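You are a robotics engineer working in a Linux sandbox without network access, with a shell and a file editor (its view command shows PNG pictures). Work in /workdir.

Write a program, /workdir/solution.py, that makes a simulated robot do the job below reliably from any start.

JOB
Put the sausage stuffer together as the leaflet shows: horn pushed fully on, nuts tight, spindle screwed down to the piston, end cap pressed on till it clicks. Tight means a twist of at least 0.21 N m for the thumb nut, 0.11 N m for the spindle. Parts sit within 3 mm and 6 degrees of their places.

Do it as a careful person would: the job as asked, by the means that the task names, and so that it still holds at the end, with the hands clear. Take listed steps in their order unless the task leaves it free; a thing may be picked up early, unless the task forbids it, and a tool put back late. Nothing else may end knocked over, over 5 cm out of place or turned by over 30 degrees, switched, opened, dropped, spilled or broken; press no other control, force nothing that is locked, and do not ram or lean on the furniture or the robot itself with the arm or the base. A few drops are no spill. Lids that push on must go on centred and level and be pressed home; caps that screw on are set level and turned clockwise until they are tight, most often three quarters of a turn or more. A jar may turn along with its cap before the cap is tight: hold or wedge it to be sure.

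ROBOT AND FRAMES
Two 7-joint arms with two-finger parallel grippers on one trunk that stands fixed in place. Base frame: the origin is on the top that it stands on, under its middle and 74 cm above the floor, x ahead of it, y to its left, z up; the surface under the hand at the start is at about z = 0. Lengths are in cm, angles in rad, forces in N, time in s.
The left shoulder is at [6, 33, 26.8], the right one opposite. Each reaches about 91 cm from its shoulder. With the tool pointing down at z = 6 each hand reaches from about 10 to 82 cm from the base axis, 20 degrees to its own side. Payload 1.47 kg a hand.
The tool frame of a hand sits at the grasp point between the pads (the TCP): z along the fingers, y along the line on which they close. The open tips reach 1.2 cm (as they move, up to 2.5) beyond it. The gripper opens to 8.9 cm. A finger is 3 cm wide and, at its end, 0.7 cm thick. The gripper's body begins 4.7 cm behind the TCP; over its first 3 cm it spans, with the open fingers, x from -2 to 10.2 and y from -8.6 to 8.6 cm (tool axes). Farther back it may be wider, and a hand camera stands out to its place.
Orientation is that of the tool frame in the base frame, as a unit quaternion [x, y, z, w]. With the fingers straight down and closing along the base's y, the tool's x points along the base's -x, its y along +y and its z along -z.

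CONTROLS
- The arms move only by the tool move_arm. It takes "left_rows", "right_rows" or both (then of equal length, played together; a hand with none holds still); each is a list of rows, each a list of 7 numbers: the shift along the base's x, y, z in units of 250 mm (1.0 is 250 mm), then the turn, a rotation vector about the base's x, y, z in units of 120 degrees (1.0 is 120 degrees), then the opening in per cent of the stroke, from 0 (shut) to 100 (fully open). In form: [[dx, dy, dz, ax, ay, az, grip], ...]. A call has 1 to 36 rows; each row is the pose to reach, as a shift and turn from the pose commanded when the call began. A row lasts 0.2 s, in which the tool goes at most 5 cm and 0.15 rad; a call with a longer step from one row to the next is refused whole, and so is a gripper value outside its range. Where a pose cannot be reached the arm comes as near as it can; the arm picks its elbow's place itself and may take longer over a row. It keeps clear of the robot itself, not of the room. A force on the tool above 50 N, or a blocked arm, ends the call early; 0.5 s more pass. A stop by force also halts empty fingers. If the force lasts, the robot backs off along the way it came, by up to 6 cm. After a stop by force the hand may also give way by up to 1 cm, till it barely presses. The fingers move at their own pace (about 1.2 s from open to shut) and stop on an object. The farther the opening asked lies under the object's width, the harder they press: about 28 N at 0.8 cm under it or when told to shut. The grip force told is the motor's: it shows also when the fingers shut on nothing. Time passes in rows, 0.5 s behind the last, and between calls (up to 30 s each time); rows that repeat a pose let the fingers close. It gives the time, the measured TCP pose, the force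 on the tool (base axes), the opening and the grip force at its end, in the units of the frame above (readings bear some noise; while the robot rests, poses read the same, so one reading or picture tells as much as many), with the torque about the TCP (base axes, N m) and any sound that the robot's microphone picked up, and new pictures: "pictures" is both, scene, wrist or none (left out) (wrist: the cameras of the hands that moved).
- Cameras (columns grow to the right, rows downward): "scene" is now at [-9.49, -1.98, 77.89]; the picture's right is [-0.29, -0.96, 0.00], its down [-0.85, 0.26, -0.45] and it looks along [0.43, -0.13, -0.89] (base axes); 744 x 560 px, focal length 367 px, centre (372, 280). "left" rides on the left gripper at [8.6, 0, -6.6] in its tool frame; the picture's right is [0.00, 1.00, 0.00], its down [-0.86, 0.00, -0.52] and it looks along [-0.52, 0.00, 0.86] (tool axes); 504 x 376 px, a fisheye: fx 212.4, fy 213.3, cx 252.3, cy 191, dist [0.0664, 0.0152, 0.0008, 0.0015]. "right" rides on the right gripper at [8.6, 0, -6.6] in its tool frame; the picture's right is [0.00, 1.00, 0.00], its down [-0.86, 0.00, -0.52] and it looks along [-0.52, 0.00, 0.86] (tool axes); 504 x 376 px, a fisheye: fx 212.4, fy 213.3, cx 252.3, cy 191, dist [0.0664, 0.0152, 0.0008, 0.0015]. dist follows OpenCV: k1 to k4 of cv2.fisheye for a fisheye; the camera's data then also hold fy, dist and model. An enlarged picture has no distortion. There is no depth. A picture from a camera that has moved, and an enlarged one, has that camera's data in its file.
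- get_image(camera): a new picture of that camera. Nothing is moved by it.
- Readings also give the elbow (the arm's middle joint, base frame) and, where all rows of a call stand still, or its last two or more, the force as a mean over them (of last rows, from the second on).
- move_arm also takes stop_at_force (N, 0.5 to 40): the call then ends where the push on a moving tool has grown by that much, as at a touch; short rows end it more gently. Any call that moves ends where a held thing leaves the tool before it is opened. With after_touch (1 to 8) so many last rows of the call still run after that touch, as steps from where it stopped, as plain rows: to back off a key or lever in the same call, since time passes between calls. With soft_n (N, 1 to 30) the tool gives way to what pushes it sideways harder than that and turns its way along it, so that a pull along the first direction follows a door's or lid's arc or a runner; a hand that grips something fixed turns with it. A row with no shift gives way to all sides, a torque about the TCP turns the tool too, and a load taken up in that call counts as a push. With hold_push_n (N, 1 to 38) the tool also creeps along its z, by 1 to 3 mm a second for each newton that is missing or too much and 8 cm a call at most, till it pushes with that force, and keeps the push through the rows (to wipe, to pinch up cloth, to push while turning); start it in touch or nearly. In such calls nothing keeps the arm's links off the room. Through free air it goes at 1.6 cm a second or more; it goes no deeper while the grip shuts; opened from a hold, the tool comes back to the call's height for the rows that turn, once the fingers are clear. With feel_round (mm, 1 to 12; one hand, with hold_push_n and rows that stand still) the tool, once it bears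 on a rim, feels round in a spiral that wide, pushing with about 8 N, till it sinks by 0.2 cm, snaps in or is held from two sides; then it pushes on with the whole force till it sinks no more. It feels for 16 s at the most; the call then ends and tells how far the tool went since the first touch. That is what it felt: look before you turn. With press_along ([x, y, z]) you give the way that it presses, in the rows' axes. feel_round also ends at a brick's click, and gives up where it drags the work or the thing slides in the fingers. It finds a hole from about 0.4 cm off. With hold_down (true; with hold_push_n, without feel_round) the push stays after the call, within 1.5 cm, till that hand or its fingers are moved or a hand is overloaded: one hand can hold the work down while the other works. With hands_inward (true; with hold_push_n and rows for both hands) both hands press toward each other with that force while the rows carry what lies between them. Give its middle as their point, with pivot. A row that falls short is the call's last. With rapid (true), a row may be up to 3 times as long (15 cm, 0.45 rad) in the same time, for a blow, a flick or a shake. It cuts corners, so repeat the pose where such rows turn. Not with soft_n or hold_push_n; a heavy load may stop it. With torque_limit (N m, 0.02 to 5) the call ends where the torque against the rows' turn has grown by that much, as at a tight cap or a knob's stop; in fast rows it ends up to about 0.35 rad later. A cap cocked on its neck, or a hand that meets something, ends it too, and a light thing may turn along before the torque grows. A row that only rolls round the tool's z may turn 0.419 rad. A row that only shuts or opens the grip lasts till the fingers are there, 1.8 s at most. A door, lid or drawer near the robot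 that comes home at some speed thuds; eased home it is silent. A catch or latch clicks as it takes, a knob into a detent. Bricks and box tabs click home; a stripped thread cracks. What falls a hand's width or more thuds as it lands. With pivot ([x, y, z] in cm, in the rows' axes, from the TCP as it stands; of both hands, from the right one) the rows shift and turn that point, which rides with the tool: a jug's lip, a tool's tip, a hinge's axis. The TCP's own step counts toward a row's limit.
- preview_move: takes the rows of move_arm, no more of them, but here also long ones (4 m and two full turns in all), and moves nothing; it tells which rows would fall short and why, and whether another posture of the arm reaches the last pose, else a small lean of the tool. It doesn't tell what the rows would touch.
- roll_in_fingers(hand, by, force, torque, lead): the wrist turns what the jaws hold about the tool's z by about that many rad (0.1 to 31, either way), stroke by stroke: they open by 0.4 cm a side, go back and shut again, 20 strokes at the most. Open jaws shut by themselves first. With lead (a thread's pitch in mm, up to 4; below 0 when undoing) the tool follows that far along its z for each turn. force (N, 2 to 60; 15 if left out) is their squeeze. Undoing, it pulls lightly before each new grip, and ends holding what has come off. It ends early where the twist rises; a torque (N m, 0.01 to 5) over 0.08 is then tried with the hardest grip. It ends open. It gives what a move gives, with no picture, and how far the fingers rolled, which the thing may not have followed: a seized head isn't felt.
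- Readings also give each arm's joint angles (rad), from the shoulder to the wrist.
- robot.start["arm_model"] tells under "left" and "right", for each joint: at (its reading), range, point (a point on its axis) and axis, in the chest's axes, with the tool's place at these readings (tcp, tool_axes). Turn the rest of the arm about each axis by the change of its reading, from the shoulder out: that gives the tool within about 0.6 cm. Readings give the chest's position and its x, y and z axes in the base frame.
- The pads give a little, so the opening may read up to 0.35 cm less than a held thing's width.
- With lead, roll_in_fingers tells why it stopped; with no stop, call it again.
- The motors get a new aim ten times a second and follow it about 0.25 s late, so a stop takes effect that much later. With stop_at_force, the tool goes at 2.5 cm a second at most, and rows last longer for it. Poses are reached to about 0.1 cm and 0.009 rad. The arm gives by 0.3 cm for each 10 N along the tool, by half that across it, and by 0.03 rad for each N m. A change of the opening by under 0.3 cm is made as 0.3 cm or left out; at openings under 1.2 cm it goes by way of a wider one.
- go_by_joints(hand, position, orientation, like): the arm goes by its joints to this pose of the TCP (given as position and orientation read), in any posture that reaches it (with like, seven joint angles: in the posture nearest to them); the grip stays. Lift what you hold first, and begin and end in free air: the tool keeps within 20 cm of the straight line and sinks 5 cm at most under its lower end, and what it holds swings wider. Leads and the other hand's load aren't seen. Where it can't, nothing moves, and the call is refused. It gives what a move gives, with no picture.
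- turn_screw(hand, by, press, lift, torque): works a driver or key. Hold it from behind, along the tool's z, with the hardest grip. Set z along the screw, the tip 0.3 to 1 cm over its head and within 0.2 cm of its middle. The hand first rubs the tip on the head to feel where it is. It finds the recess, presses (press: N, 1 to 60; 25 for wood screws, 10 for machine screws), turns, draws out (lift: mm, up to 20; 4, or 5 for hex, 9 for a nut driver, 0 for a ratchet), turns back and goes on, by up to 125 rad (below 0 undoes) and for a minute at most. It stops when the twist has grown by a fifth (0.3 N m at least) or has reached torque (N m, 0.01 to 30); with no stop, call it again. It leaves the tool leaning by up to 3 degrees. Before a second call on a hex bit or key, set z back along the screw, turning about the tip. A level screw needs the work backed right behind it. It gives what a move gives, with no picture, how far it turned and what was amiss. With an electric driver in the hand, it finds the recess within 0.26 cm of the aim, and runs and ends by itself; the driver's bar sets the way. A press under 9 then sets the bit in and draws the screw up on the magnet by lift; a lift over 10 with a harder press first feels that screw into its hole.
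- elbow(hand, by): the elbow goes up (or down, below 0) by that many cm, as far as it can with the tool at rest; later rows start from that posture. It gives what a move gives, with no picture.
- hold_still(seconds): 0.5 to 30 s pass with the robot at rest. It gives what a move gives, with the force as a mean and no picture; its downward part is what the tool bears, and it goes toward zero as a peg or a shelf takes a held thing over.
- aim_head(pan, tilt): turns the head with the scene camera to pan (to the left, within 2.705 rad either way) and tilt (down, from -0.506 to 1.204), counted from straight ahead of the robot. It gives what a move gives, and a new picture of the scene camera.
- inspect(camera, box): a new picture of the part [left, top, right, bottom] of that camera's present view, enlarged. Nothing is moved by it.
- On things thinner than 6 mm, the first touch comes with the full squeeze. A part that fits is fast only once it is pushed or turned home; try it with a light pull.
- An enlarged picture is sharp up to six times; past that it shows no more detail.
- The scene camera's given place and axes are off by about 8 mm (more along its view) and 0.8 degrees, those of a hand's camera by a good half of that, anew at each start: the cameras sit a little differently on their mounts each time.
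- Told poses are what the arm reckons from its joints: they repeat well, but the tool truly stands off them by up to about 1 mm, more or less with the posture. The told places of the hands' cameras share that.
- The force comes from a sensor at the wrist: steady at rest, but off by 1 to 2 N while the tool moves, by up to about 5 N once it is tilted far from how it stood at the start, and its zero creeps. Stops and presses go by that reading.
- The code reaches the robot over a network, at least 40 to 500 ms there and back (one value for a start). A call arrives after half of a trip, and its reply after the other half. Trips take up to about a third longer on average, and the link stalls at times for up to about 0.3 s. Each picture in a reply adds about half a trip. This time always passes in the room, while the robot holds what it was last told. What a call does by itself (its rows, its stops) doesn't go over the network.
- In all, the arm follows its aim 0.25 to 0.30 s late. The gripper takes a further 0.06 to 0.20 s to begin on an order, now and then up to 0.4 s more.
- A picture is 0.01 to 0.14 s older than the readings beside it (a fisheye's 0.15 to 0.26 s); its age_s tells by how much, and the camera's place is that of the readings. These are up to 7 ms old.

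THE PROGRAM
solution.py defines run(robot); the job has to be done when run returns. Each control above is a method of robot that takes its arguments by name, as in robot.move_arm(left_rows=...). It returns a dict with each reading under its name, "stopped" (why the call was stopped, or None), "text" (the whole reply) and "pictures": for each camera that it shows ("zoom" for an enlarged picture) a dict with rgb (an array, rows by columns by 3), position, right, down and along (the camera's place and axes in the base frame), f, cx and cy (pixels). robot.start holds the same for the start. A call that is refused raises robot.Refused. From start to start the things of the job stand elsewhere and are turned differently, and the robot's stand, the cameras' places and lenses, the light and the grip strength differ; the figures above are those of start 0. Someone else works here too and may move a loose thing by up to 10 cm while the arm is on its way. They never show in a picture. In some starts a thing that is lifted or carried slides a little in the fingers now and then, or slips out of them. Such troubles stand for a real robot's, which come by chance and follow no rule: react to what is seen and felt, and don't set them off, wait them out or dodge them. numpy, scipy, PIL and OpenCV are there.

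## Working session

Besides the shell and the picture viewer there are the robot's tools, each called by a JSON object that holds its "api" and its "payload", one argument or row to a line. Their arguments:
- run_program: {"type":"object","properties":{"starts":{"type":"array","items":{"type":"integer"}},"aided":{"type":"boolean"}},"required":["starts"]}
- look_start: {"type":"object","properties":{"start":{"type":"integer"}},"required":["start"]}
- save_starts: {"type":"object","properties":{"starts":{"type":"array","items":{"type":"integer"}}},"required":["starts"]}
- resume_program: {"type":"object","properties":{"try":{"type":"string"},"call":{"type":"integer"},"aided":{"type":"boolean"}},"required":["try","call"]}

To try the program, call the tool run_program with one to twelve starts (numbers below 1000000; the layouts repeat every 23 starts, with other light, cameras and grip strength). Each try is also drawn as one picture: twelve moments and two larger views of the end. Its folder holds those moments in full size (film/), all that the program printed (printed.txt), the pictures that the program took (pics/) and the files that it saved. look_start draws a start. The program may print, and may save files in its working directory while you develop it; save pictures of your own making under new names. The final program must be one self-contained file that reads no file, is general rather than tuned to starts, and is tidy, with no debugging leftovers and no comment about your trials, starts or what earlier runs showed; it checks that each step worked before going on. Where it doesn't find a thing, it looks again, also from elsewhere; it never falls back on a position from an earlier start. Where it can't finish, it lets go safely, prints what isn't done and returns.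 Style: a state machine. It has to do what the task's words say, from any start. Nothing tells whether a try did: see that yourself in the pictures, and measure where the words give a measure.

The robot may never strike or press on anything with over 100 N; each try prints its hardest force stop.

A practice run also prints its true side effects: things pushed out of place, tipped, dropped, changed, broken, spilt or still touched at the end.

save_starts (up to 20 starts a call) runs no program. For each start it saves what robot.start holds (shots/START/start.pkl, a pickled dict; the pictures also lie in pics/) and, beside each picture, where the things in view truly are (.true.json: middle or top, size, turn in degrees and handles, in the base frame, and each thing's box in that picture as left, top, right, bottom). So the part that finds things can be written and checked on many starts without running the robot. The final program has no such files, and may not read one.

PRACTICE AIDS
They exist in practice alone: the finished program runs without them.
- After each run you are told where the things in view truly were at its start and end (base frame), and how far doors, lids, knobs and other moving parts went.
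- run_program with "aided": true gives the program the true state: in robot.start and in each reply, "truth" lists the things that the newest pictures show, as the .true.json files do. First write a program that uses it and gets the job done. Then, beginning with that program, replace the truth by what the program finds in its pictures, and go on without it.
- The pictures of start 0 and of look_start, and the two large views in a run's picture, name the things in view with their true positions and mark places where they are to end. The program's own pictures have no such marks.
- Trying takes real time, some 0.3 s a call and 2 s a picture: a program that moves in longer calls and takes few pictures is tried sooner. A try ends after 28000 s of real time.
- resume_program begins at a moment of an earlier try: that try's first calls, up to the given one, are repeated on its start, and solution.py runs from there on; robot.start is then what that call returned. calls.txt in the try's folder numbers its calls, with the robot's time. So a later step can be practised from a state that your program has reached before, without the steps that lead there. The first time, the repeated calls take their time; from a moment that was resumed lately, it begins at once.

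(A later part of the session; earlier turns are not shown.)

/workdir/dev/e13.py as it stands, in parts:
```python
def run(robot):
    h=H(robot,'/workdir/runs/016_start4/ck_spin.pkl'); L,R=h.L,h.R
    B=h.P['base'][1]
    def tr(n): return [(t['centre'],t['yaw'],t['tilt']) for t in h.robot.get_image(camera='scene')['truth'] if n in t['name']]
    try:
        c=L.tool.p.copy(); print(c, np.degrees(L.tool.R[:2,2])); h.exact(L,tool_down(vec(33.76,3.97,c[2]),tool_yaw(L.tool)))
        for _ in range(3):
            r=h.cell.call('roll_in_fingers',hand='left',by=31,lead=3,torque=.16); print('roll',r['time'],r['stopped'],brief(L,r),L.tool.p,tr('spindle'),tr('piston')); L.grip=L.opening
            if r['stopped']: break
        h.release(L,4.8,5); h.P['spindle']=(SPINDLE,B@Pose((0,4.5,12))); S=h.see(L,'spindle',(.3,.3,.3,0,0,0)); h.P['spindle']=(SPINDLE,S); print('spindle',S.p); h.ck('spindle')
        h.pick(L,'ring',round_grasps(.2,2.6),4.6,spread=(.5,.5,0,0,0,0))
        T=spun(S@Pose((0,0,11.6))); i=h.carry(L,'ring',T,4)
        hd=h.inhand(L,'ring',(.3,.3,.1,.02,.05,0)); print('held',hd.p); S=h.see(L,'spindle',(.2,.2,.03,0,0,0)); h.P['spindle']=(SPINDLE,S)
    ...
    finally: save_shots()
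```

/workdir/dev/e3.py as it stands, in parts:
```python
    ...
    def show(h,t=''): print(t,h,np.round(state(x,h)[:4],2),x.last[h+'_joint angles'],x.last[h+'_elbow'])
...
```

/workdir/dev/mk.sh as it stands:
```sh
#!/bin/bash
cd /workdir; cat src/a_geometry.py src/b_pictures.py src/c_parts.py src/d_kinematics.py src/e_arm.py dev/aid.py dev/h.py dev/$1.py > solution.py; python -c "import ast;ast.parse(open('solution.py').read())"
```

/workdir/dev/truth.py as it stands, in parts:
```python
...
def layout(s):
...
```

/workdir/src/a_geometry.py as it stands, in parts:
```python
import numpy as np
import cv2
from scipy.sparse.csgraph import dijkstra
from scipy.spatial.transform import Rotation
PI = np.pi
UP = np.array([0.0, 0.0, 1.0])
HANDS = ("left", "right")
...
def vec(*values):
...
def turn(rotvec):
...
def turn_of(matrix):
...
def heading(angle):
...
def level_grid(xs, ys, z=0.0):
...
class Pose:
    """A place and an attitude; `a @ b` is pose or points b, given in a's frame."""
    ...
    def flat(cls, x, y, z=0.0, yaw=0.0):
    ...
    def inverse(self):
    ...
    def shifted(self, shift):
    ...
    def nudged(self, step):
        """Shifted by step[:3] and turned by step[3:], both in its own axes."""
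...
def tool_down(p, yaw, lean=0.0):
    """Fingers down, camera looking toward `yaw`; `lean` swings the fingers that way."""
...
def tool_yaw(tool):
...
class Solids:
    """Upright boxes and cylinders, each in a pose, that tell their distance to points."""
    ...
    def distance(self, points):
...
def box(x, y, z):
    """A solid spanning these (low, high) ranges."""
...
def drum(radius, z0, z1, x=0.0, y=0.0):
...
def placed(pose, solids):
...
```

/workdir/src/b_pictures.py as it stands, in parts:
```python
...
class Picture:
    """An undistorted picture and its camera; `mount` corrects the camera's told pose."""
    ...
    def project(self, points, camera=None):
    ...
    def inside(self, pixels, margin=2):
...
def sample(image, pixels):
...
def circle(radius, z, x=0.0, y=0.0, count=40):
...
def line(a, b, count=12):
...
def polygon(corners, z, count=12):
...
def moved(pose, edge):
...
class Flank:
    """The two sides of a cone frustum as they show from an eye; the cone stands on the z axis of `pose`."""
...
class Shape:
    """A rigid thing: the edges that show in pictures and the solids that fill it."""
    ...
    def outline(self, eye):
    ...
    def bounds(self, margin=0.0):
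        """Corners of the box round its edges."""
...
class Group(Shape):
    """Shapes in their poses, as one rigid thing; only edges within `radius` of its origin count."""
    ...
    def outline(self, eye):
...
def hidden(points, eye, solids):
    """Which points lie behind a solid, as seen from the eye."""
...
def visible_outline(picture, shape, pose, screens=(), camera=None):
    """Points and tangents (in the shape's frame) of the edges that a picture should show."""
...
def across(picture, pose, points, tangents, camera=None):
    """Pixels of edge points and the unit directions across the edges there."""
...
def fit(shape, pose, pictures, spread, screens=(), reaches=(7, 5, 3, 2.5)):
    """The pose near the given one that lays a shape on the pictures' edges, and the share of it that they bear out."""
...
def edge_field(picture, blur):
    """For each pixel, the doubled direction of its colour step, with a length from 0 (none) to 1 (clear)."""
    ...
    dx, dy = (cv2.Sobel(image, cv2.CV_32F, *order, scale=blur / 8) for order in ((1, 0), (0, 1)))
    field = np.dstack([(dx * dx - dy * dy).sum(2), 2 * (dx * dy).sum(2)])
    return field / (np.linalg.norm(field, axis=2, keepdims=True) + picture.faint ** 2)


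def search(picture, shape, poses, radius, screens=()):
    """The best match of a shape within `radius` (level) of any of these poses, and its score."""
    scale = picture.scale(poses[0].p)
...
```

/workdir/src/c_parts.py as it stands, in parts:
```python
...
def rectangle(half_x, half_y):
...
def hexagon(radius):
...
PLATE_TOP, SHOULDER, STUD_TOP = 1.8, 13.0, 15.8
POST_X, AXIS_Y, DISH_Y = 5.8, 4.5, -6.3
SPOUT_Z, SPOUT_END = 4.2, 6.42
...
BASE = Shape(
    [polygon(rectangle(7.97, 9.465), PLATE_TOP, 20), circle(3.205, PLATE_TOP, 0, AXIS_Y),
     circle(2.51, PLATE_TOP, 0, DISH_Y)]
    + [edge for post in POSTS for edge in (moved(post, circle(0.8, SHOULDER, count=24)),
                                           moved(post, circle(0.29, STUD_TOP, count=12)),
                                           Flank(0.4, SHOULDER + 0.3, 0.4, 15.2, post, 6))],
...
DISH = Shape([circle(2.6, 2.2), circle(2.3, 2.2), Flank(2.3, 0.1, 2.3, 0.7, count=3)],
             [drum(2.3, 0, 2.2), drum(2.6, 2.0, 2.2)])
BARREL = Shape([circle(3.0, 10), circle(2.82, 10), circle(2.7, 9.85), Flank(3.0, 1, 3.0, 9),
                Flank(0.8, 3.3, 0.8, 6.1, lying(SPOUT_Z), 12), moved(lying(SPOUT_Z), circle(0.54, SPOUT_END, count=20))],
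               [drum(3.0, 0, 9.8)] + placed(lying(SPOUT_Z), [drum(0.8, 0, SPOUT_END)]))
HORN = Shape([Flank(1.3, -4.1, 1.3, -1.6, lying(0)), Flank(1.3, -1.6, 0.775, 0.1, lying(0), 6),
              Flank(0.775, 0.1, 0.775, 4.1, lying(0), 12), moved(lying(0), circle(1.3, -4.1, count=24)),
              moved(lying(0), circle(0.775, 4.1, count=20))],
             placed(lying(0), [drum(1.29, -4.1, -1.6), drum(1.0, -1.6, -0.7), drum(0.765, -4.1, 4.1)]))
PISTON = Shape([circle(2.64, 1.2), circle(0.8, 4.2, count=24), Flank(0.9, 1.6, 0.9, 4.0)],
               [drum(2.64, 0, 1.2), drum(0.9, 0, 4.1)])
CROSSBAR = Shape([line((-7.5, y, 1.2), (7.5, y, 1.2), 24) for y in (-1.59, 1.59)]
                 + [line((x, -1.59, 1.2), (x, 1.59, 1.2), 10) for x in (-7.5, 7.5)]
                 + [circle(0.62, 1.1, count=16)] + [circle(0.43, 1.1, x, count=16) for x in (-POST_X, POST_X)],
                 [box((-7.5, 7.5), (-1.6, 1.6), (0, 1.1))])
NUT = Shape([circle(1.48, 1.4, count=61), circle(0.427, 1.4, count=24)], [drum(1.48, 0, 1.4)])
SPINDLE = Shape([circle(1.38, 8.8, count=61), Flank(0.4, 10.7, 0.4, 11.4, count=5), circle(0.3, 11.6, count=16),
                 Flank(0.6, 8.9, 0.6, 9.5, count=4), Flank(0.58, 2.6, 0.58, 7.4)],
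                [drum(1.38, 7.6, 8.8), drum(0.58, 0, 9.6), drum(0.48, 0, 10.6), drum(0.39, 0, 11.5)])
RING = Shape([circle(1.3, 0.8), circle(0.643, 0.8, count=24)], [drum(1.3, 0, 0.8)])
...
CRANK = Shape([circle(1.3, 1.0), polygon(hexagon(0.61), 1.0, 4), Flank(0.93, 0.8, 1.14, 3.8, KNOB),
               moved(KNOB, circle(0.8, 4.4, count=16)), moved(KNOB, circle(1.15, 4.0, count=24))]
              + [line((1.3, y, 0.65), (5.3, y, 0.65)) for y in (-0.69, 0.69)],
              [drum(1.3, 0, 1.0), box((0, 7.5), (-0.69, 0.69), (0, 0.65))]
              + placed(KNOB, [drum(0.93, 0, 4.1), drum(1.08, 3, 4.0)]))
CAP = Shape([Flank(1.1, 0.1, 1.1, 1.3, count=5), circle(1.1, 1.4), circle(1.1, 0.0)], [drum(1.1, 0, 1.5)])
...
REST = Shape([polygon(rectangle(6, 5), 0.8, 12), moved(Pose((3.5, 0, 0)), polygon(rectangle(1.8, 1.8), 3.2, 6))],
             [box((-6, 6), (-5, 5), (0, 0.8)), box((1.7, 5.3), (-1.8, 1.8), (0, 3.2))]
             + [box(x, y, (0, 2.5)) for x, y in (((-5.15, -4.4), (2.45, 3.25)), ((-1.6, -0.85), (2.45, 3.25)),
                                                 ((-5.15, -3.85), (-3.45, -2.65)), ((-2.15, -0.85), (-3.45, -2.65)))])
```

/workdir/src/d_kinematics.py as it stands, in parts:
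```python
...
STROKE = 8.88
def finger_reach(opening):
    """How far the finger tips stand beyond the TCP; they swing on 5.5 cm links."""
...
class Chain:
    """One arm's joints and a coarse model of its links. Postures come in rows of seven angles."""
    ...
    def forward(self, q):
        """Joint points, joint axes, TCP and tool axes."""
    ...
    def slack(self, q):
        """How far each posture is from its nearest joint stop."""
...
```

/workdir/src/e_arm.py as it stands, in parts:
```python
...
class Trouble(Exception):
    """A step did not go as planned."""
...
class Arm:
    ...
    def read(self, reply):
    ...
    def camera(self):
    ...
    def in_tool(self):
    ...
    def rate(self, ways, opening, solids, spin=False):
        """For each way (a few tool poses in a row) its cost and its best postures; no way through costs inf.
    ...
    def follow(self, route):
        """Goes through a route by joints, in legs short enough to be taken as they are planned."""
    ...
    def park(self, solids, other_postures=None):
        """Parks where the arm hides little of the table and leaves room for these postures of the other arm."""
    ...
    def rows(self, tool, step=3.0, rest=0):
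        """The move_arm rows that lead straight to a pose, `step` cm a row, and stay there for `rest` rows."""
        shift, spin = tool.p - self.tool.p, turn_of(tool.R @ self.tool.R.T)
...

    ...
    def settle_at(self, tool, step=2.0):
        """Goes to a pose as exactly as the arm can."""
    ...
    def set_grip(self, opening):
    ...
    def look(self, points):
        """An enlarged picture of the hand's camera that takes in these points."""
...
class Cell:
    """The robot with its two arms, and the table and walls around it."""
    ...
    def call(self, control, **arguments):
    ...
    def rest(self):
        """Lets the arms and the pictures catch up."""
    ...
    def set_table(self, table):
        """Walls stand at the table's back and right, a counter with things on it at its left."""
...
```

View /workdir/pics/s.png

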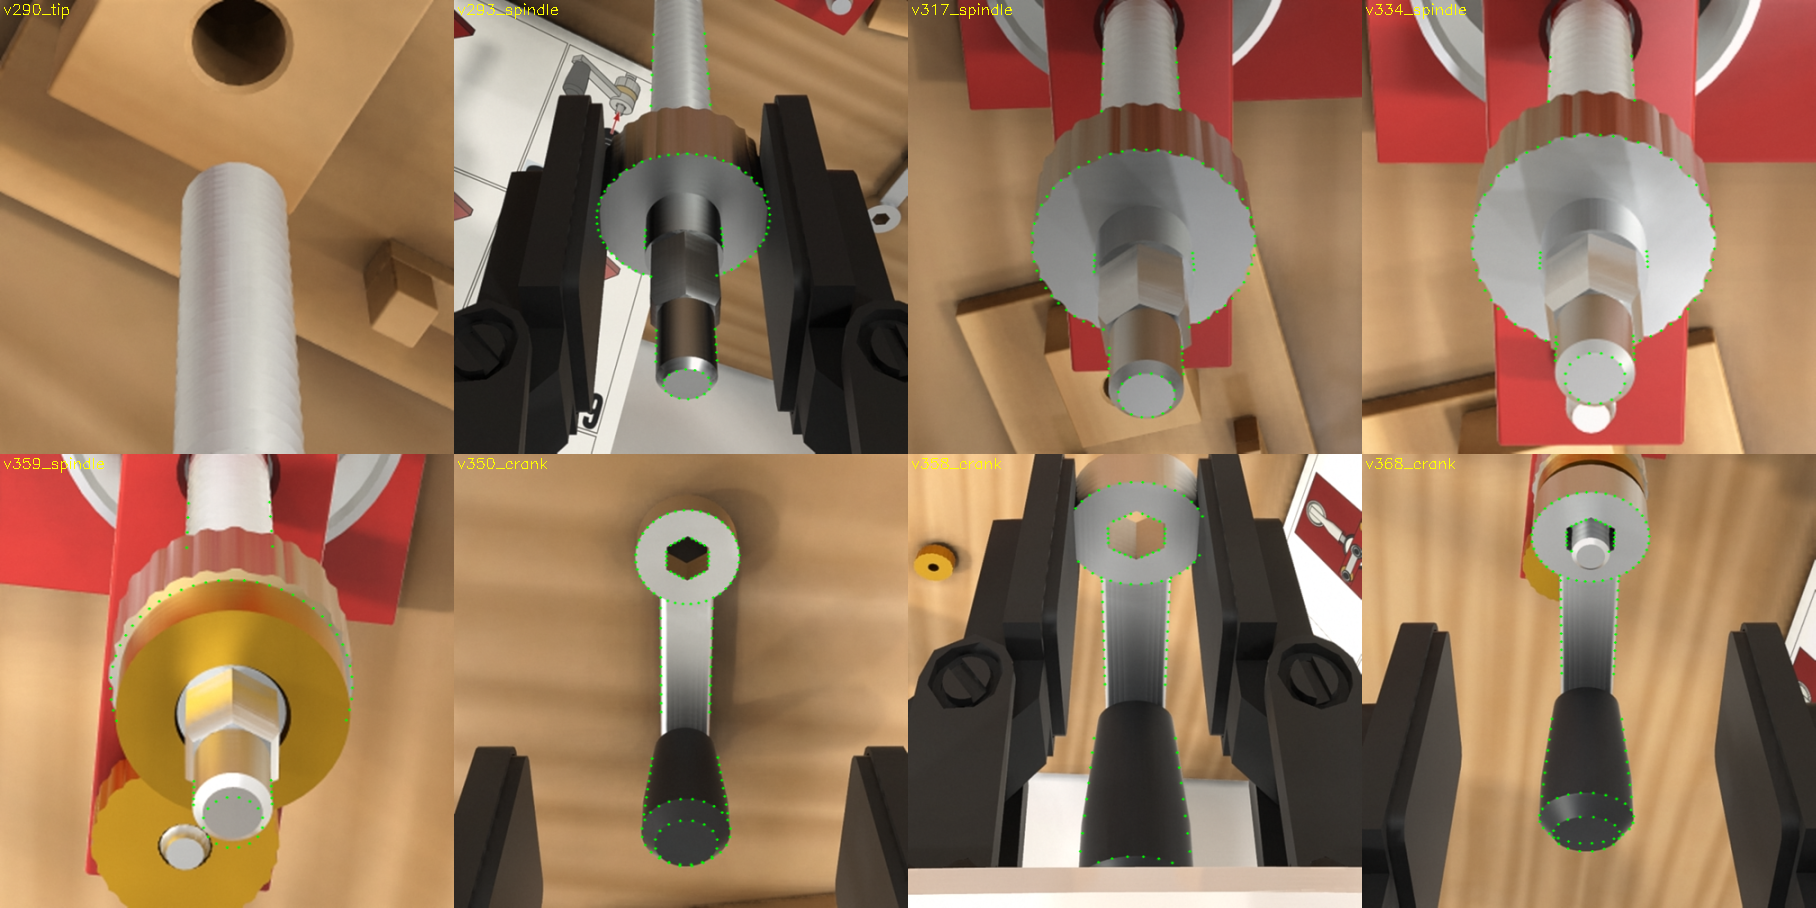

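```bash
cd /workdir; python - <<'E'
s=open('src/c_parts.py').read()
s=s.replace('''Flank(0.6, 8.9, 0.6, 9.5, count=4), Flank(0.58, 2.6, 0.58, 7.4)],
                [drum(1.38, 7.6, 8.8), drum(0.58, 0, 9.6), drum(0.48, 0, 10.6), drum(0.39, 0, 11.5)])''','''Flank(0.6, 8.9, 0.6, 9.5, count=4), Flank(0.58, 0.2, 0.58, 7.4, count=14), circle(0.58, 0.12)],
                [drum(1.38, 7.6, 8.8), drum(0.58, 0.1, 9.6), drum(0.48, 0.1, 10.6), drum(0.39, 0.1, 11.5)])
HEX = Shape([line((*corner, 9.6), (*corner, 10.5), 10) for corner in hexagon(0.57)] + [polygon(hexagon(0.57), 9.6, 5)],
            [drum(0.47, 9.0, 10.6), drum(0.39, 9.0, 11.5)])''')
s+='''LEAFLET_FACE = Pose((0, -1.98, 13.25), turn(vec(PI / 3, 0, 0)))
LEAFLET = Shape([moved(LEAFLET_FACE, polygon(rectangle(21, 15.3), 0, 30))],
                placed(LEAFLET_FACE, [box((-21, 21), (-15.3, 15.3), (-7, 0))]) + [box((-21, 21), (3, 9.7), (0, 15))])
TABLE_HALF = 39.0, 60.0

SHAPES = {"base": BASE, "dish": DISH, "barrel": BARREL, "horn": HORN, "piston": PISTON, "crossbar": CROSSBAR,
          "first nut": NUT, "second nut": NUT, "spindle": SPINDLE, "ring": RING, "crank": CRANK, "cap": CAP,
          "rest": REST, "leaflet": LEAFLET}


# --------------------------------------------------------------------- steps

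def spins(count):
    return [Pose.flat(0, 0, 0, 2 * PI * k / count) for k in range(count)]


@dataclass
class Step:
    """How one part goes on. Distances "short" of the seat are counted along `back`, in the part's frame."""
    name: str
    partners: tuple           # what it goes on; the seat is given in the frame of the first
    seat: tuple
    entry: float              # this far short it first meets its partner
    standoff: float           # from this far short the hand looks at both
    width: float              # where it is gripped: its width, the height of the finger tips, and the place along y
    tip: float
    along: float = 0.0
    alike: list = field(default_factory=lambda: spins(12))    # turns that leave it the same
    yaws: tuple = (0.0,)      # directions from which it can be gripped, besides those turns
    back: tuple = (0, 0, 1)
    shut: float = 0.0
    slack: float = 1.4        # how much the fingers open to let it go
    play: float = 0.0         # how far it can shift sideways in its seat
    pushes: tuple = (10.0,)
    pitch: float = 0.0        # of its thread, which takes it down the last `travel` cm
    travel: float = 0.0
    torque: float = 0.0
    stands: bool = True       # whether it can be set down on the table

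    @property
    def shape(self):
        return SHAPES[self.name]

    def grasps(self, leans):
        """Tool poses in the part's frame. A leaning hand takes it nearer to the pads' lower corner."""
        grasps = []
        for lean, yaw in product(leans, self.yaws):
            tips = tool_down((0, self.along, self.tip + 0.7 * abs(np.sin(lean))), yaw, lean)
            grasps += [alike @ tips @ Pose((-0.8 * np.sign(lean), 0, -finger_reach(self.width))) for alike in self.alike]
        return grasps


NUT_STEP = dict(partners=("base", "crossbar"), entry=1.6, standoff=5.6, width=3.0, tip=0.3,
                pitch=0.125, travel=0.8, torque=0.33)
STEPS = [
    Step("dish", ("base",), (0, DISH_Y, 1.0), entry=0.9, standoff=12, width=5.2, tip=1.1, shut=4.6, play=0.25,
         pushes=(5.0,)),
    Step("barrel", ("base",), (0, AXIS_Y, 1.0), entry=5.2, standoff=12, width=6.0, tip=8.0, alike=spins(1),
         yaws=np.arange(24) * PI / 12, play=0.25, pushes=(8.0,)),
    Step("horn", ("barrel",), (0, -8.45, SPOUT_Z), entry=2.1, standoff=5.2, width=2.56, tip=-0.7, along=0.7,
         alike=[Pose(R=turn(vec(0, roll, 0))) for roll in (0, -0.35, 0.35, -0.6, 0.6)], yaws=(PI / 2, -PI / 2),
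         back=(0, -1, 0), pushes=(20.0, 30.0, 40.0), stands=False),
    Step("piston", ("barrel",), (0, 0, 6.8), entry=3.2, standoff=8.5, width=1.8, tip=2.9, slack=0.8),
    Step("crossbar", ("base",), (0, AXIS_Y, SHOULDER), entry=2.8, standoff=6.8, width=3.2, tip=0.2, alike=spins(2),
         pushes=(12.0,)),
    Step("first nut", seat=(POST_X, AXIS_Y, 14.2), **NUT_STEP),
    Step("second nut", seat=(-POST_X, AXIS_Y, 14.2), **NUT_STEP),
    Step("spindle", ("crossbar",), (0, 0, -0.8), entry=2.0, standoff=5.0, width=2.8, tip=7.3, alike=spins(6),
         yaws=(0, PI / 6), pitch=0.175, travel=1.0, torque=0.22, stands=False),
    Step("ring", ("spindle",), (0, 0, 8.8), entry=2.8, standoff=6.8, width=2.6, tip=0.2),
    Step("crank", ("spindle", "ring"), (0, 0, 9.6), entry=2.0, standoff=6.0, width=2.32, tip=0.2, alike=spins(1),
         yaws=(0, PI)),
    Step("cap", ("spindle", "crank"), (0, 0, 10.6), entry=1.0, standoff=5.0, width=2.2, tip=0.3,
         pushes=(25.0, 40.0)),
]
'''
open('src/c_parts.py','w').write(s)
s=open('src/a_geometry.py').read()
s=s.replace("import numpy as np\nimport cv2\n","from dataclasses import dataclass, field\nfrom itertools import product\n\nimport cv2\nimport numpy as np\n")
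open('src/a_geometry.py','w').write(s)
s=open('src/b_pictures.py').read()
a=s.index('def search(')
s=s[:a]+'''LEVEL = np.eye(3)[:2]


def search(picture, shape, poses, radius, screens=(), axes=LEVEL):
    """The best match of a shape within `radius` (along the given axes) of any of these poses, and its score."""
    scale = picture.scale(poses[0].p)
    step = max(2.5 / scale, radius / 28)
    steps = edge_field(picture, max(1.0, 0.45 * step * scale))
    ticks = np.arange(-int(radius / step), int(radius / step) + 1) * step
    shifts = np.array(list(product(ticks, repeat=len(axes)))) @ axes
    shifts = shifts[np.linalg.norm(shifts, axis=1) <= radius + 1e-6]
    best = poses[0], 0.0
    for pose in poses:
        points, tangents = visible_outline(picture, shape, pose, screens)
        if len(points) < 6:
            continue
        normals = across(picture, pose, points, tangents)[1]
        wanted = np.stack([normals[:, 0] ** 2 - normals[:, 1] ** 2, 2 * normals[:, 0] * normals[:, 1]], 1)
        pixels = picture.project((pose @ points) + shifts[:, None])
        scores = np.mean(np.sum(sample(steps, pixels) * wanted, 2) * picture.inside(pixels), 1)
        if scores.max() > best[1]:
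            best = pose.shifted(shifts[scores.argmax()]), scores.max()
    return best
'''
s=s.replace("    field = np.dstack(","    steps = np.dstack(").replace("return field / (np.linalg.norm(field,","return steps / (np.linalg.norm(steps,")
open('src/b_pictures.py','w').write(s)
s=open('src/d_kinematics.py').read()
open('src/d_kinematics.py','w').write(s)
E
cat > src/g_job.py <<'E'


# ----------------------------------------------------------------------- job

LEANS = (-0.2, 0.2, -0.35, 0.35, -0.5, 0.5)
SEEN = 0.4          # least share of an outline that a picture has to bear out
SEATED = 0.25
TRIES = 5


class Job:
    """The state machine. Each state is a method that returns the next state, or raises Trouble."""

    def __init__(self, robot):
        self.cell = Cell(robot)
        self.scene = Scene(self.cell)
        self.todo = list(STEPS)
        self.calibrated = []
        self.arm = None
        self.grasp = None      # the tool's pose in the part's frame, as planned
        self.held = None       # the part's pose in the tool frame while the hand has it
        self.seat = None       # where the part is to end
        self.troubles = 0

    def run(self, state=None):
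        state = state or self.survey
        while state:
            try:
                state = state()
            except Trouble as trouble:
                print(f"{self.step.name if self.todo else 'the end'}: {trouble}")
                self.troubles += 1
                state = self.recover if self.troubles < TRIES else self.give_up

    @property
    def step(self):
        return self.todo[0]

    @property
    def back(self):
        return self.seat.R @ self.step.back

    def obstacles(self, *skip):
        return self.scene.solids(*skip) + self.cell.counter

    # ---- looking with a hand's camera

    def see(self, shape, poses, skip, spread, radius, axes=LEVEL):
        """Looks for a shape near these poses; gives where it is and how well the picture bears that out."""
        arm = self.arm
        screens, eye = self.scene.solids(*skip) + arm.screens(), arm.camera.p
        points = poses[0] @ shape.outline(poses[0].inverse() @ eye)[0]
        points = points[~hidden(points, eye, screens + placed(poses[0], shape.solids))]
        if len(points) < 6:
            return poses[0], 0.0
        margins = np.r_[0.5 * np.eye(3), (radius + 0.3) * axes]
        picture = arm.look((points[:, None] + np.r_[margins, -margins]).reshape(-1, 3))
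        pose, _ = search(picture, shape, poses, radius, screens, axes)
        return fit(shape, pose, [picture], spread, screens)

    def see_load(self):
        """Finds how the part sits in the fingers; it may have slid or swung there."""
        arm, step = self.arm, self.step
        self.check_grip()
        pads = Pose((0, 0, finger_reach(step.width) - 0.4))
        shape = Group([(step.shape, pads.inverse() @ self.held)])
        for radius, swings, spread in ((0.15, [0], (0.2, 0.1, 0.02, 0.005, 0.03, 0.03)),
                                       (1.5, [0, -0.1, 0.1, -0.2, 0.2], (0.3, 0.1, 0.3, 0.005, 0.1, 0.03))):
            poses = [arm.tool @ pads @ Pose(R=turn(vec(0, swing, 0))) for swing in swings]
            found, support = self.see(shape, poses, [step.name], spread, radius, arm.tool.R.T[2:])
            if support > SEEN + 0.15:
                break
        if support < SEEN:
            raise Trouble("it doesn't show in the fingers")
        self.hold(arm.tool.inverse() @ found @ pads.inverse() @ self.held)

    def see_seat(self):
        """Measures the partners anew, by their edges near the place where the part goes on."""
        step, poses = self.step, self.scene.poses
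        mouth = self.seat.shifted(step.entry * self.back)
        radius = 14 if step.standoff > 10 else np.abs(step.shape.bounds()).max(0)[:2].min() + 6
        shape = Group([(SHAPES[name], mouth.inverse() @ poses[name]) for name in step.partners], radius)
        found, support = self.see(shape, [mouth], step.partners, (0.3, 0.3, 0.02, 0, 0, 0.02), 0.5)
        if support < SEEN:
            self.scene.forget("base")
            raise Trouble(f"the {step.partners[0]} isn't where it was")
        change = found @ mouth.inverse()
        self.seat = change @ self.seat
        for name in step.partners:
            poses[name] = change @ poses[name]

    def see_on_seat(self, short, radius):
        """How far short of its seat the part shows, looked for within `radius` of `short`; None if it doesn't show."""
        step = self.step
        spread = np.r_[0.5 * np.abs(step.back) + step.play, 0, 0, step.play / 5]
        found, support = self.see(step.shape, [self.seat.shifted(short * self.back)], [step.name], spread,
                                  radius, self.back[None])
        if support < SEEN:
            return None
        self.scene.poses[step.name] = found
        return (found.p - self.seat.p) @ self.back

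    # ---- the hand and its load

    def hold(self, held):
        step = self.step
        self.held = held
        low, high = step.shape.bounds()[[0, -1]]
        lattice = np.array(list(product(*np.linspace(low, high, 3).T)))
        self.arm.load = np.c_[held @ lattice, np.full(len(lattice), 0.3)]
        self.scene.poses[step.name] = self.arm.tool @ held

    def holds(self):
        return abs(self.arm.opening - self.step.width) < 0.4 and self.arm.squeeze > 5

    def check_grip(self):
        if not self.holds():
            raise Trouble(f"the fingers don't hold it (they are {self.arm.opening:.1f} cm apart)")

    def let_go(self):
        self.held, self.arm.load = None, np.zeros((0, 4))
        self.arm.set_grip(self.step.width + self.step.slack)

    def rise(self):
        """Takes the hand, and what it holds, straight up to the cruising height."""
        arm = self.arm
        balls = arm.in_tool()
        lowest = np.min((arm.tool @ balls[:, :3])[:, 2] - balls[:, 3])
        arm.move(arm.tool.shifted(max(CRUISE - lowest, 5.0) * UP), rest=1)

    def aim(self, short):
        """The tool's pose that has the held part this far short of its seat."""
        return self.seat.shifted(short * self.back) @ self.held.inverse()

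    def short(self):
        return ((self.arm.tool @ self.held).p - self.seat.p) @ self.back

    # ---- planning

    def rate_taking(self, arm, grasps):
        tools = [self.scene.poses[self.step.name] @ grasp for grasp in grasps]
        cost, postures = arm.rate([[tool.shifted(CRUISE * UP), tool.shifted(1.2 * UP)] for tool in tools],
                                  self.step.width + 2, self.obstacles(self.step.name))
        return cost + [6 * (PI - tool.tilt) for tool in tools], postures

    def rate_putting(self, arm, grasps):
        """For each grasp the cost of the best way round to put the part on, its postures and that seat."""
        step = self.step
        seats = [self.scene.poses[step.partners[0]] @ Pose(step.seat) @ alike for alike in step.alike]
        back = seats[0].R @ step.back
        lift = max(CRUISE - seats[0].p[2] - step.standoff * back[2] - step.shape.bounds()[0, 2], 0)
        offsets = [step.standoff * back + lift * UP, step.standoff * back, 1.2 * UP]
        tools = [seat @ grasp for grasp in grasps for seat in seats]
        keys = np.array([np.r_[tool.p, tool.R.ravel()] for tool in tools]).round(3) + 0.0
        _, first, same = np.unique(keys, axis=0, return_index=True, return_inverse=True)
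        cost, postures = arm.rate([[tools[i].shifted(offset) for offset in offsets] for i in first],
                                  step.width + step.slack, self.obstacles(step.name), spin=step.pitch > 0)
        cost = (cost[same.ravel()] + [6 * (PI - tool.tilt) for tool in tools]).reshape(len(grasps), -1)
        best = cost.argmin(1)
        return cost.min(1), postures[same.reshape(cost.shape)[np.arange(len(grasps)), best]], [seats[i] for i in best]

    def choose(self, grasps, direct):
        """The cheapest hand and grasp, and the postures that it needs; `direct`: it also has to reach the seat."""
        best = np.inf, None
        for arm in self.cell.arms.values():
            cost, postures = self.rate_taking(arm, grasps)
            usable = np.flatnonzero(np.isfinite(cost))
            cost, postures = cost[usable], postures[usable]
            if direct and len(usable):
                more, then, _ = self.rate_putting(arm, [grasps[i] for i in usable])
                cost, postures = cost + more, np.concatenate([postures, then], 1)
            if len(usable) and cost.min() < best[0]:
                best = cost.min(), (arm, grasps[usable[cost.argmin()]], postures[cost.argmin()])
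        return best[1]

    def travel(self, postures, *skip):
        """Parks the other arm clear of these postures and goes to the first of them."""
        self.arm.other.park(self.obstacles(*skip), postures)
        self.arm.go(postures[0], self.obstacles(*skip))

    # ---- states

    def survey(self):
        self.scene.find(self.held and self.step.name)
        return self.calibrate if len(self.calibrated) < 2 else self.carry if self.held else self.approach

    def calibrate(self):
        """Finds how a hand's camera sits on its mount, from four views of the base with only the wrist rolled."""
        arm = self.arm = next(arm for arm in self.cell.arms.values() if arm.name not in self.calibrated)
        base = self.scene.poses["base"]
        spots = [base @ vec(x, y, 22) for x, y in ((0, 4.5), (0, 0), (4, 4.5), (-4, 4.5), (0, 9), (0, -5))]
        tools = [tool_down(spot, yaw) for spot in spots for yaw in (0, PI)]
        cost, postures = arm.rate([[tool] for tool in tools], STROKE, self.obstacles(), spin=True)
        if not np.isfinite(cost.min()):
            raise Trouble(f"the {arm.name} hand can't get over the base")
        postures = np.repeat(postures[np.argmin(cost + 0.3 * np.arange(len(cost)))], 4, 0)
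        postures[:, 6] = np.linspace(2.3, -2.3, 4) * (1 if arm.q[6] > 0 else -1)
        self.travel(postures)
        pictures = []
        for posture in postures:
            arm.follow([arm.q, posture])
            self.cell.rest()
            if not pictures:
                base, support = self.see(BASE, [base @ Pose.flat(0, 0, 0, yaw) for yaw in np.linspace(-0.08, 0.08, 5)],
                                         ["base"], (1, 1, 0.5, 0.01, 0.01, 0.05), 3.0)
                if support < SEEN:
                    self.scene.forget("base")
                    raise Trouble("the base isn't where it was")
                base = Pose.flat(*base.p[:2], 0, base.yaw)
            pictures.append(arm.look(base @ BASE.outline(50 * UP)[0]))

        def unpack(x):
            return base.nudged(x[:6]), [picture.told.nudged(x[6:]) for picture in pictures]

        x, support = adjust(BASE, pictures, unpack, (1, 1, 0, 0.003, 0.003, 0.05, 0.5, 0.5, 0.7, 0.007, 0.007, 0.007),
                            (30, 20, 14, 8, 5, 3, 2.5, 2.5), self.scene.solids("base"))
        if support < SEEN + 0.15:
            raise Trouble(f"the {arm.name} camera's views of the base don't agree")
        arm.mount = x[6:]
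        base = unpack(x)[0]
        self.scene.anchor(Pose.flat(*base.p[:2], 0, base.yaw))
        self.calibrated.append(arm.name)
        return self.calibrate if len(self.calibrated) < 2 else self.approach

    def approach(self):
        """Chooses hand and grasp, goes over the part and measures where it lies."""
        step = self.step
        if self.scene.missing():
            return self.survey
        choice = self.choose(step.grasps([0]), True) or self.choose(step.grasps(LEANS), not step.stands)
        if not choice:
            raise Trouble("neither hand can take it")
        self.arm, self.grasp, postures = choice
        self.arm.set_grip(step.width + 2)
        self.travel(postures)
        self.cell.rest()
        pose = self.scene.poses[step.name]
        turns = (0, -0.06, 0.06, -0.12, 0.12) if len(step.alike) < 6 else (0,)
        found, support = self.see(step.shape, [Pose(pose.p, turn(yaw * UP) @ pose.R) for yaw in turns], [step.name],
                                  (0.5, 0.5, 0, 0, 0, 0.1 * (len(turns) > 1)), 1.6)
        if support < SEEN + 0.1:
            self.scene.forget(step.name)
            raise Trouble("it isn't where it was")
        self.scene.move(step.name, found)
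        return self.take if np.isfinite(self.rate_taking(self.arm, [self.grasp])[0][0]) else self.approach

    def take(self):
        arm, step = self.arm, self.step
        tool = self.scene.poses[step.name] @ self.grasp
        arm.move(tool @ Pose((0, 0, -3.0)))
        reply = arm.move(tool, 1.0, rest=1, stop_at_force=8)
        if np.linalg.norm(arm.tool.p - tool.p) > 0.3:
            raise Trouble(f"the hand doesn't get down to it: {reply['stopped']}")
        arm.set_grip(step.shut)
        self.check_grip()
        held = arm.tool.inverse() @ self.scene.poses[step.name]
        self.hold(held.shifted(-(held @ vec(0, step.along, step.tip))[1] * vec(0, 1, 0)))
        self.scene.lift(step.name)
        arm.move(arm.tool.shifted(CRUISE * UP), 2.0)
        self.check_grip()
        return self.set_down if step.stands and PI - tool.tilt > 0.1 else self.carry

    def set_down(self):
        """Stands the part on a free spot, from where an upright hand can take it."""
        arm, step = self.arm, self.step
        spots = self.scene.free_spots(step.name)
        goals = [Pose(spot) @ spin for spot in spots for spin in spins(8)]
        tools = [goal @ self.held.inverse() for goal in goals]
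        cost, postures = arm.rate([[tool.shifted(CRUISE * UP), tool.shifted(1.2 * UP)] for tool in tools],
                                  step.width + step.slack, self.obstacles(step.name))
        if not np.isfinite(cost.min()):
            raise Trouble("there is no free spot for it")
        best = cost.argmin()
        self.travel(postures[best], step.name)
        self.cell.rest()
        self.see_load()
        tool = goals[best] @ self.held.inverse()
        arm.move(tool.shifted(1.5 * UP))
        arm.move(tool.shifted(-0.5 * UP), 0.3, stop_at_force=4)
        self.scene.poses[step.name] = goals[best]
        self.let_go()
        self.rise()
        return self.approach if self.troubles < TRIES else self.give_up

    def carry(self):
        cost, postures, seats = self.rate_putting(self.arm, [self.held.inverse()])
        if not np.isfinite(cost[0]):
            if self.step.stands:
                return self.set_down
            raise Trouble("the hand can't bring it to its seat")
        self.seat = seats[0]
        self.travel(postures[0], self.step.name)
        return self.align

    def align(self):
        """Looks at the part and at its seat from close by, and brings the part just short of its partner."""
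        arm, step = self.arm, self.step
        arm.move(self.aim(step.standoff), 2.0, rest=2)
        self.see_load()
        self.see_seat()
        arm.settle_at(self.aim(step.entry + 0.4))
        self.check_grip()
        return self.insert

    def insert(self):
        """Pushes the part home, or down to the start of its thread."""
        arm, step = self.arm, self.step
        sideways = {"soft_n": 1.5} if step.back[2] else {}
        for push in step.pushes:
            depth = self.short() - step.travel + 0.3 + 0.03 * push
            arm.move(arm.tool.shifted(-depth * self.back), 0.25, rest=1, stop_at_force=push, **sideways)
            self.check_grip()
            if self.short() < step.travel + SEATED and np.linalg.norm(arm.force) < 99:
                break
        if self.short() > step.travel + SEATED and step.back[2]:
            self.cell.call("move_arm", **{f"{arm.name}_rows": arm.rows(arm.tool, rest=5)},
                           hold_push_n=8, feel_round=3, press_along=(-self.back).tolist())
        self.cell.rest()
        self.see_load()
        if self.short() > step.travel + SEATED:
            raise Trouble(f"it sticks {self.short() - step.travel:.1f} cm short")
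        return self.screw if step.pitch else self.release

    def screw(self):
        arm, step = self.arm, self.step
        axis = arm.tool @ (self.held @ vec(0, 0, step.tip) * vec(1, 0, 1))
        short = self.short()
        self.let_go()
        for _ in range(5):
            height = self.seat.p[2] + short + step.tip + finger_reach(step.width)
            arm.settle_at(tool_down((*axis[:2], height), tool_yaw(arm.tool)))
            before = arm.tool.p[2]
            reply = self.cell.call("roll_in_fingers", hand=arm.name, lead=10 * step.pitch, torque=step.torque,
                                   by=min(31.0, 2 * PI * (max(short, 0) + 0.15) / step.pitch))
            arm.grip = arm.opening
            self.cell.rest()
            short = self.see_on_seat(short + arm.tool.p[2] - before, 1.0)
            if short is None:
                raise Trouble("it doesn't show on its thread")
            if reply["stopped"] and "torque" in reply["stopped"] and short < SEATED:
                return self.release
        raise Trouble(f"it doesn't come tight, {short:.1f} cm short")

    def release(self):
        """Lets go, draws back and checks that the part sits where it should."""
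        step = self.step
        self.let_go()
        self.rise()
        short = self.see_on_seat(0.0, 1.2)
        if short is None or short > SEATED + step.play:
            self.scene.forget(step.name)
            raise Trouble("it doesn't sit on its seat")
        self.scene.mount(step.name, self.seat)
        if step.name == "spindle":
            self.turn_spindle_frame()
        self.todo.pop(0)
        self.troubles = 0
        return self.approach if self.todo else self.finish

    def turn_spindle_frame(self):
        """Lays the spindle's x through the corner of its hexagon that points most nearly along the base's x."""
        place, yaw = self.scene.poses["spindle"].p, self.scene.poses["base"].yaw
        poses = [Pose.flat(*place, yaw + k * PI / 30) for k in (0, -1, 1, -2, 2, -3, 3, -4, 4, 5)]
        found, support = self.see(HEX, poses, ["spindle"], (0.05, 0.05, 0, 0, 0, 0.1), 0.12)
        self.scene.poses["spindle"] = Pose.flat(*place, found.yaw if support > SEEN else yaw)

    def recover(self):
        """Draws back from whatever went wrong, and goes on from where the part now is."""
        if self.arm is None:
            return self.survey
        if self.held and self.holds():
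            if self.seat and np.linalg.norm((self.arm.tool @ self.held).p - self.seat.p) < self.step.standoff:
                self.arm.move(self.arm.tool.shifted((self.step.standoff - self.short()) * self.back), 1.0)
            self.rise()
            return self.survey if self.scene.missing() else self.carry
        if self.held:
            self.scene.forget(self.step.name)
        if self.arm.opening < self.step.width + 0.5:
            self.let_go()
        self.rise()
        return self.survey if len(self.calibrated) < 2 else self.approach

    def give_up(self):
        print("Not done:", ", ".join(step.name for step in self.todo))
        return None

    def finish(self):
        self.arm.park(self.obstacles())
        print("The sausage stuffer is put together.")
        return None


def run(robot):
    Job(robot).run()
E
cat > src/f_scene.py <<'E'


# --------------------------------------------------------------------- scene

def tint(rgb):
    """Colour without brightness: the logarithms of red and of blue against green."""
    logs = np.log(rgb + 4)
    return np.stack([logs[..., 0] - logs[..., 1], logs[..., 2] - logs[..., 1]], -1)


def find_table(picture):
    """The pose of the table top: the rectangle of its size that covers the most wood."""
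    ahead = picture.project(level_grid(np.arange(8.0, 42), np.arange(-30.0, 30)))
    wood = np.median(tint(sample(picture.smooth, ahead)), (0, 1))
    is_wood = (np.linalg.norm(tint(picture.smooth) - wood, axis=2) < 0.15).astype(np.float32)
    grid, best = level_grid(np.arange(-100.0, 130), np.arange(-130.0, 130)), (0.4, None)
    for yaw in np.radians(np.arange(-80, 81)):
        points = Pose.flat(0, 0, 0, yaw) @ grid
        pixels = picture.project(points)
        cover = cv2.blur(sample(is_wood, pixels) * picture.inside(pixels),
                         tuple(int(2 * half) for half in TABLE_HALF[::-1]), borderType=cv2.BORDER_CONSTANT)
        if cover.max() > best[0]:
            best = cover.max(), Pose.flat(*points.reshape(-1, 3)[cover.argmax()], yaw)
    if best[1] is None:
        raise Trouble("the table doesn't show")
    return best[1]


class Scene:
    """Where the things are, as far as that is known, and the search for those that aren't."""

    def __init__(self, cell):
        self.cell = cell
        self.poses = {}
        self.lost = set(SHAPES)
        self.rides_on = {"horn": "rest", "spindle": "rest"}
        self.anchored = False

    def solids(self, *skip):
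        return [solid for name, pose in self.poses.items() if name not in skip
                for solid in placed(pose, SHAPES[name].solids)]

    def missing(self):
        return bool(self.lost)

    def forget(self, name):
        self.lost.add(self.rides_on.get(name, name))

    def move(self, name, pose):
        """Sets a thing's pose; what it stands on and what stands on that go along."""
        carrier, change = self.rides_on.get(name, name), pose @ self.poses[name].inverse()
        for other in self.poses:
            if self.rides_on.get(other, other) == carrier:
                self.poses[other] = change @ self.poses[other]

    def lift(self, name):
        self.rides_on.pop(name, None)

    def mount(self, name, pose):
        self.poses[name], self.rides_on[name] = pose, "base"

    def anchor(self, base):
        """Takes the base's exact pose; the first time, its error also corrects all else that the head saw."""
        if not self.anchored:
            error = base.p - self.poses["base"].p
            self.poses = {name: pose.shifted(error) for name, pose in self.poses.items()}
        self.anchored = True
        self.move("base", base)

    def free_spots(self, name):
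        """Spots on the table, near the base, with room for a part and the hand round it."""
        cell = self.cell
        spots, size = cell.spots, np.linalg.norm(SHAPES[name].bounds()[:, :2], axis=1).max()
        room = np.minimum(Solids(self.solids(name)).distance(spots + UP), cell.room.distance(spots) - 10) - size
        edge = np.min(TABLE_HALF - np.abs(cell.table.inverse() @ spots)[:, :2], 1) - size
        feet = np.min([np.linalg.norm(spots - arm.chain.foot, axis=1) for arm in cell.arms.values()], 0)
        cost = np.linalg.norm(spots - self.poses["base"].p, axis=1) + 5 * np.maximum(7 - room, 0) + 5 * np.maximum(25 - feet, 0)
        cost[(room < 2.5) | (edge < 4)] = np.inf
        return spots[np.argsort(cost)[:12]]

    def overview(self):
        """The head's view of the whole table, pieced together from enlarged pictures."""
        whole = self.cell.call("aim_head", pan=0.0, tilt=1.2)["pictures"]["scene"]
        self.cell.head = np.array(whole["position"])
        picture, zoom = Picture(whole), 3
        pixels = picture.project(np.concatenate([self.cell.spots, self.cell.spots + 12 * UP]))
        low, high = np.maximum(pixels.min(0) - 10, 0), np.minimum(pixels.max(0) + 10, picture.size)
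        tile = (picture.size / zoom).astype(int)
        rgb = cv2.resize(picture.rgb, None, fx=zoom, fy=zoom)
        centre = (picture.centre + 0.5) * zoom - 0.5
        for corner in product(*(np.linspace(a, max(a, b - side), int(np.ceil((b - a) / (side - 4))))
                                for a, b, side in zip(low, high, tile))):
            corner = np.minimum(corner, picture.size - tile).astype(int)
            part = Picture(self.cell.robot.inspect(camera="scene", box=np.r_[corner, corner + tile].tolist())
                           ["pictures"]["zoom"])
            scale = zoom * picture.f / part.f
            cv2.warpAffine(part.rgb, np.c_[scale * np.eye(2), centre - scale * part.centre], rgb.shape[1::-1], rgb,
                           borderMode=cv2.BORDER_TRANSPARENT)
        return Picture({**whole, "rgb": rgb, "f": zoom * whole["f"], "cx": zoom * whole["cx"], "cy": zoom * whole["cy"]})

    def clear_view(self):
        cell = self.cell
        if cell.table is None:
            whole = cell.call("aim_head", pan=0.0, tilt=1.2)["pictures"]["scene"]
            cell.head = np.array(whole["position"])
            cell.set_table(find_table(Picture(whole)))
        for arm in cell.arms.values():
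            arm.park(self.solids() + cell.counter + ([] if self.poses else [box((-150, 150), (-150, 150), (0, 24))]))
E
cat > dev/devlib.py <<'E'


# ---- development only
import pickle,time,sys,glob,os
np.set_printoptions(suppress=True,linewidth=170,precision=3)
NM={'stuffer base':'base','stuffer barrel':'barrel','parts rest':'rest','drip dish':'dish','end cap':'cap','spacer ring':'ring','stuffing horn':'horn','thumb nut':'first nut'}
def truth_pose(t):
    P=Pose.flat(*t['centre'][:2],t['foot_top_z'][0],np.radians(t['yaw']))
    return P@Pose({'stuffer barrel':(0,1.7,0),'crank':(-3.1,0,0),'stuffing horn':(0,0,1.27)}.get(t['name'],(0,0,0)))
def truth_poses(truth):
    P={}
    for t in truth:
        k=NM.get(t['name'],t['name'])
        if k=='first nut' and k in P: k='second nut'
        if k in SHAPES and k not in P: P[k]=truth_pose(t)
    return P
E
cat > dev/mock.py <<'E'
"""Kinematic mock: checks planning on all layouts.  python dev/mock.py [starts]"""
import sys
for f in ('src/a_geometry','src/b_pictures','src/c_parts','src/d_kinematics','src/e_arm','src/f_scene','src/g_job','dev/devlib'): exec(compile(open(f'/workdir/{f}.py').read(),f,'exec'))
sys.path.insert(0,'/workdir/dev'); from truth import layout
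class Mock:
    class Refused(Exception): pass
    def __init__(s,n):
        s.start=pickle.load(open(f'/workdir/shots/{n%23}/start.pkl','rb')); s.r=dict(s.start); s.legs=0; s.t=0
        s.ch={h:Chain(s.start['arm_model'][h],np.array(s.start['chest position']),1 if h=='right' else -1) for h in HANDS}
        s.width=None
        for h in HANDS: s.setq(h,np.array(s.r[f'{h}_joint angles']))
    def setq(s,h,q):
        P=s.ch[h].pose(q); s.r[f'{h}_joint angles']=q; s.r[f'{h}_position']=P.p; s.r[f'{h}_orientation']=Rotation.from_matrix(P.R).as_quat()
    def out(s,**k): return {**s.r,'stopped':None,'text':'',**k}
    def go_by_joints(s,hand,position,like,orientation): s.setq(hand,np.array(like)); s.legs+=1; return s.out()
    def hold_still(s,seconds): return s.out()
    def aim_head(s,**k): return s.out()
    def roll_in_fingers(s,hand,**k): return s.out(stopped='torque')
    def move_arm(s,left_rows=None,right_rows=None,**o):
        h='left' if left_rows else 'right'; rows=np.array(left_rows or right_rows); ch=s.ch[h]; q=s.r[f'{h}_joint angles'].copy(); P=ch.pose(q)
        d=np.diff(np.r_[np.zeros((1,7)),rows],axis=0); assert len(rows)<=36 and np.linalg.norm(d[:,:3],axis=1).max()<=.2001 and np.linalg.norm(d[:,3:6],axis=1).max()<=.15/2.094
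        for r in rows:
            p=P.p+25*r[:3]; R=turn(r[3:6]*2*PI/3)@P.R
            for _ in range(6):
                pts,ax,at,has=[a[0] for a in ch.forward(q[None])]
                q+=np.linalg.pinv(np.c_[np.cross(ax,at-pts),ax].T)@np.r_[p-at,turn_of(R@has.T)]
            if ch.slack(q)<0: print('   LIMIT',h,q.round(2))
        s.setq(h,q); g=rows[-1,6]/100*STROKE; s.r[f'{h}_opening']=max(g,s.width()) if g<s.width() else g; s.r[f'{h}_grip_force']=28*(g<s.width())
        return s.out()
class MScene(Scene):
    def find(s,skip):
        if s.cell.table is None: s.cell.set_table(find_table(Picture(s.cell.robot.start['pictures']['scene'])))
        s.clear_view(); s.poses=dict(s.truth); s.lost=set()
class MJob(Job):
    def see(s,shape,poses,*a,**k): return poses[0],1.
    def see_on_seat(s,*a): return 0.
    def calibrate(s):
        global adjust
        adjust=lambda *a:(np.zeros(12),1.); Arm.look=lambda s,p:Picture(s.lens)
        return super().calibrate()
    def insert(s):
        s.arm.move(s.aim(s.step.travel)); return s.screw if s.step.pitch else s.release
    def take(s):
        c=s.rate_taking(s.arm,[s.grasp])[0][0]; t=s.scene.poses[s.step.name]@s.grasp; lean=PI-t.tilt
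        s.log.append(f"{s.step.name[:6]}:{s.arm.name[0]}"+(f"/{lean:.2f}" if lean>.05 else '')+(f"(c{c-6*lean:.0f})" if c-6*lean>3 else '')); return super().take()
    def carry(s):
        c=s.rate_putting(s.arm,[s.held.inverse()])[0][0]
        if c>4: s.log.append(f'[put c{c:.0f}]')
        return super().carry()
if __name__=='__main__':
  for a in sys.argv[1:] or range(23):
    n=int(a); t0=time.time(); r=Mock(n); j=MJob(r); j.scene=MScene(j.cell); j.log=[]; r.width=lambda:j.step.width
    j.scene.truth=truth_poses(layout(n))
    if n>=23:
        rng=np.random.default_rng(n)
        for k in rng.permutation([k for k in SHAPES if k not in('base','leaflet','horn','spindle')])[:4]:
            for _ in range(50):
                P=j.scene.truth[k].shifted(heading(rng.uniform(0,7))*rng.uniform(4,10)); j.scene.poses=j.scene.truth; pts=P@SHAPES[k].outline(50*UP)[0]
                T=find_table(Picture(r.start['pictures']['scene'])) if not hasattr(r,'T') else r.T; r.T=T
                if Solids(j.scene.solids(k,*(('horn','spindle') if k=='rest' else ()))+MAST+[drum(6.3,0,30,6,33),drum(6.3,0,30,6,-33)]).distance(pts).min()>2 and (np.abs(T.inverse()@pts)[:,:2]<vec(*TABLE_HALF)-4).all() and pts[:,0].min()>3: j.scene.move(k,P); break
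        j.scene.poses={}
    print('==',n,end=' '); j.run(); print('  ',' '.join(j.log),'legs',r.legs,'cpu',round(time.time()-t0),flush=True)
E
timeout 500 python dev/mock.py 4 0 1
```

```text
== 4 The sausage stuffer is put together.
   dish:r barrel:r horn:l/0.40(c4) piston:l crossb:r first :l second:l spindl:l ring:l crank:l cap:r/0.50 cap:r legs 69 cpu 9
== 0 The sausage stuffer is put together.
   dish:r barrel:r horn:r/0.60 [put c4] piston:r/0.50 piston:r crossb:r first :l second:l spindl:l ring:l crank:r cap:r legs 70 cpu 11
== 1 The sausage stuffer is put together.
   dish:r barrel:r horn:r/0.40(c4) piston:l/0.35 piston:r crossb:r first :l/0.35 first :r second:r spindl:r ring:r/0.50(c8) ring:l crank:r cap:r legs 88 cpu 8
```

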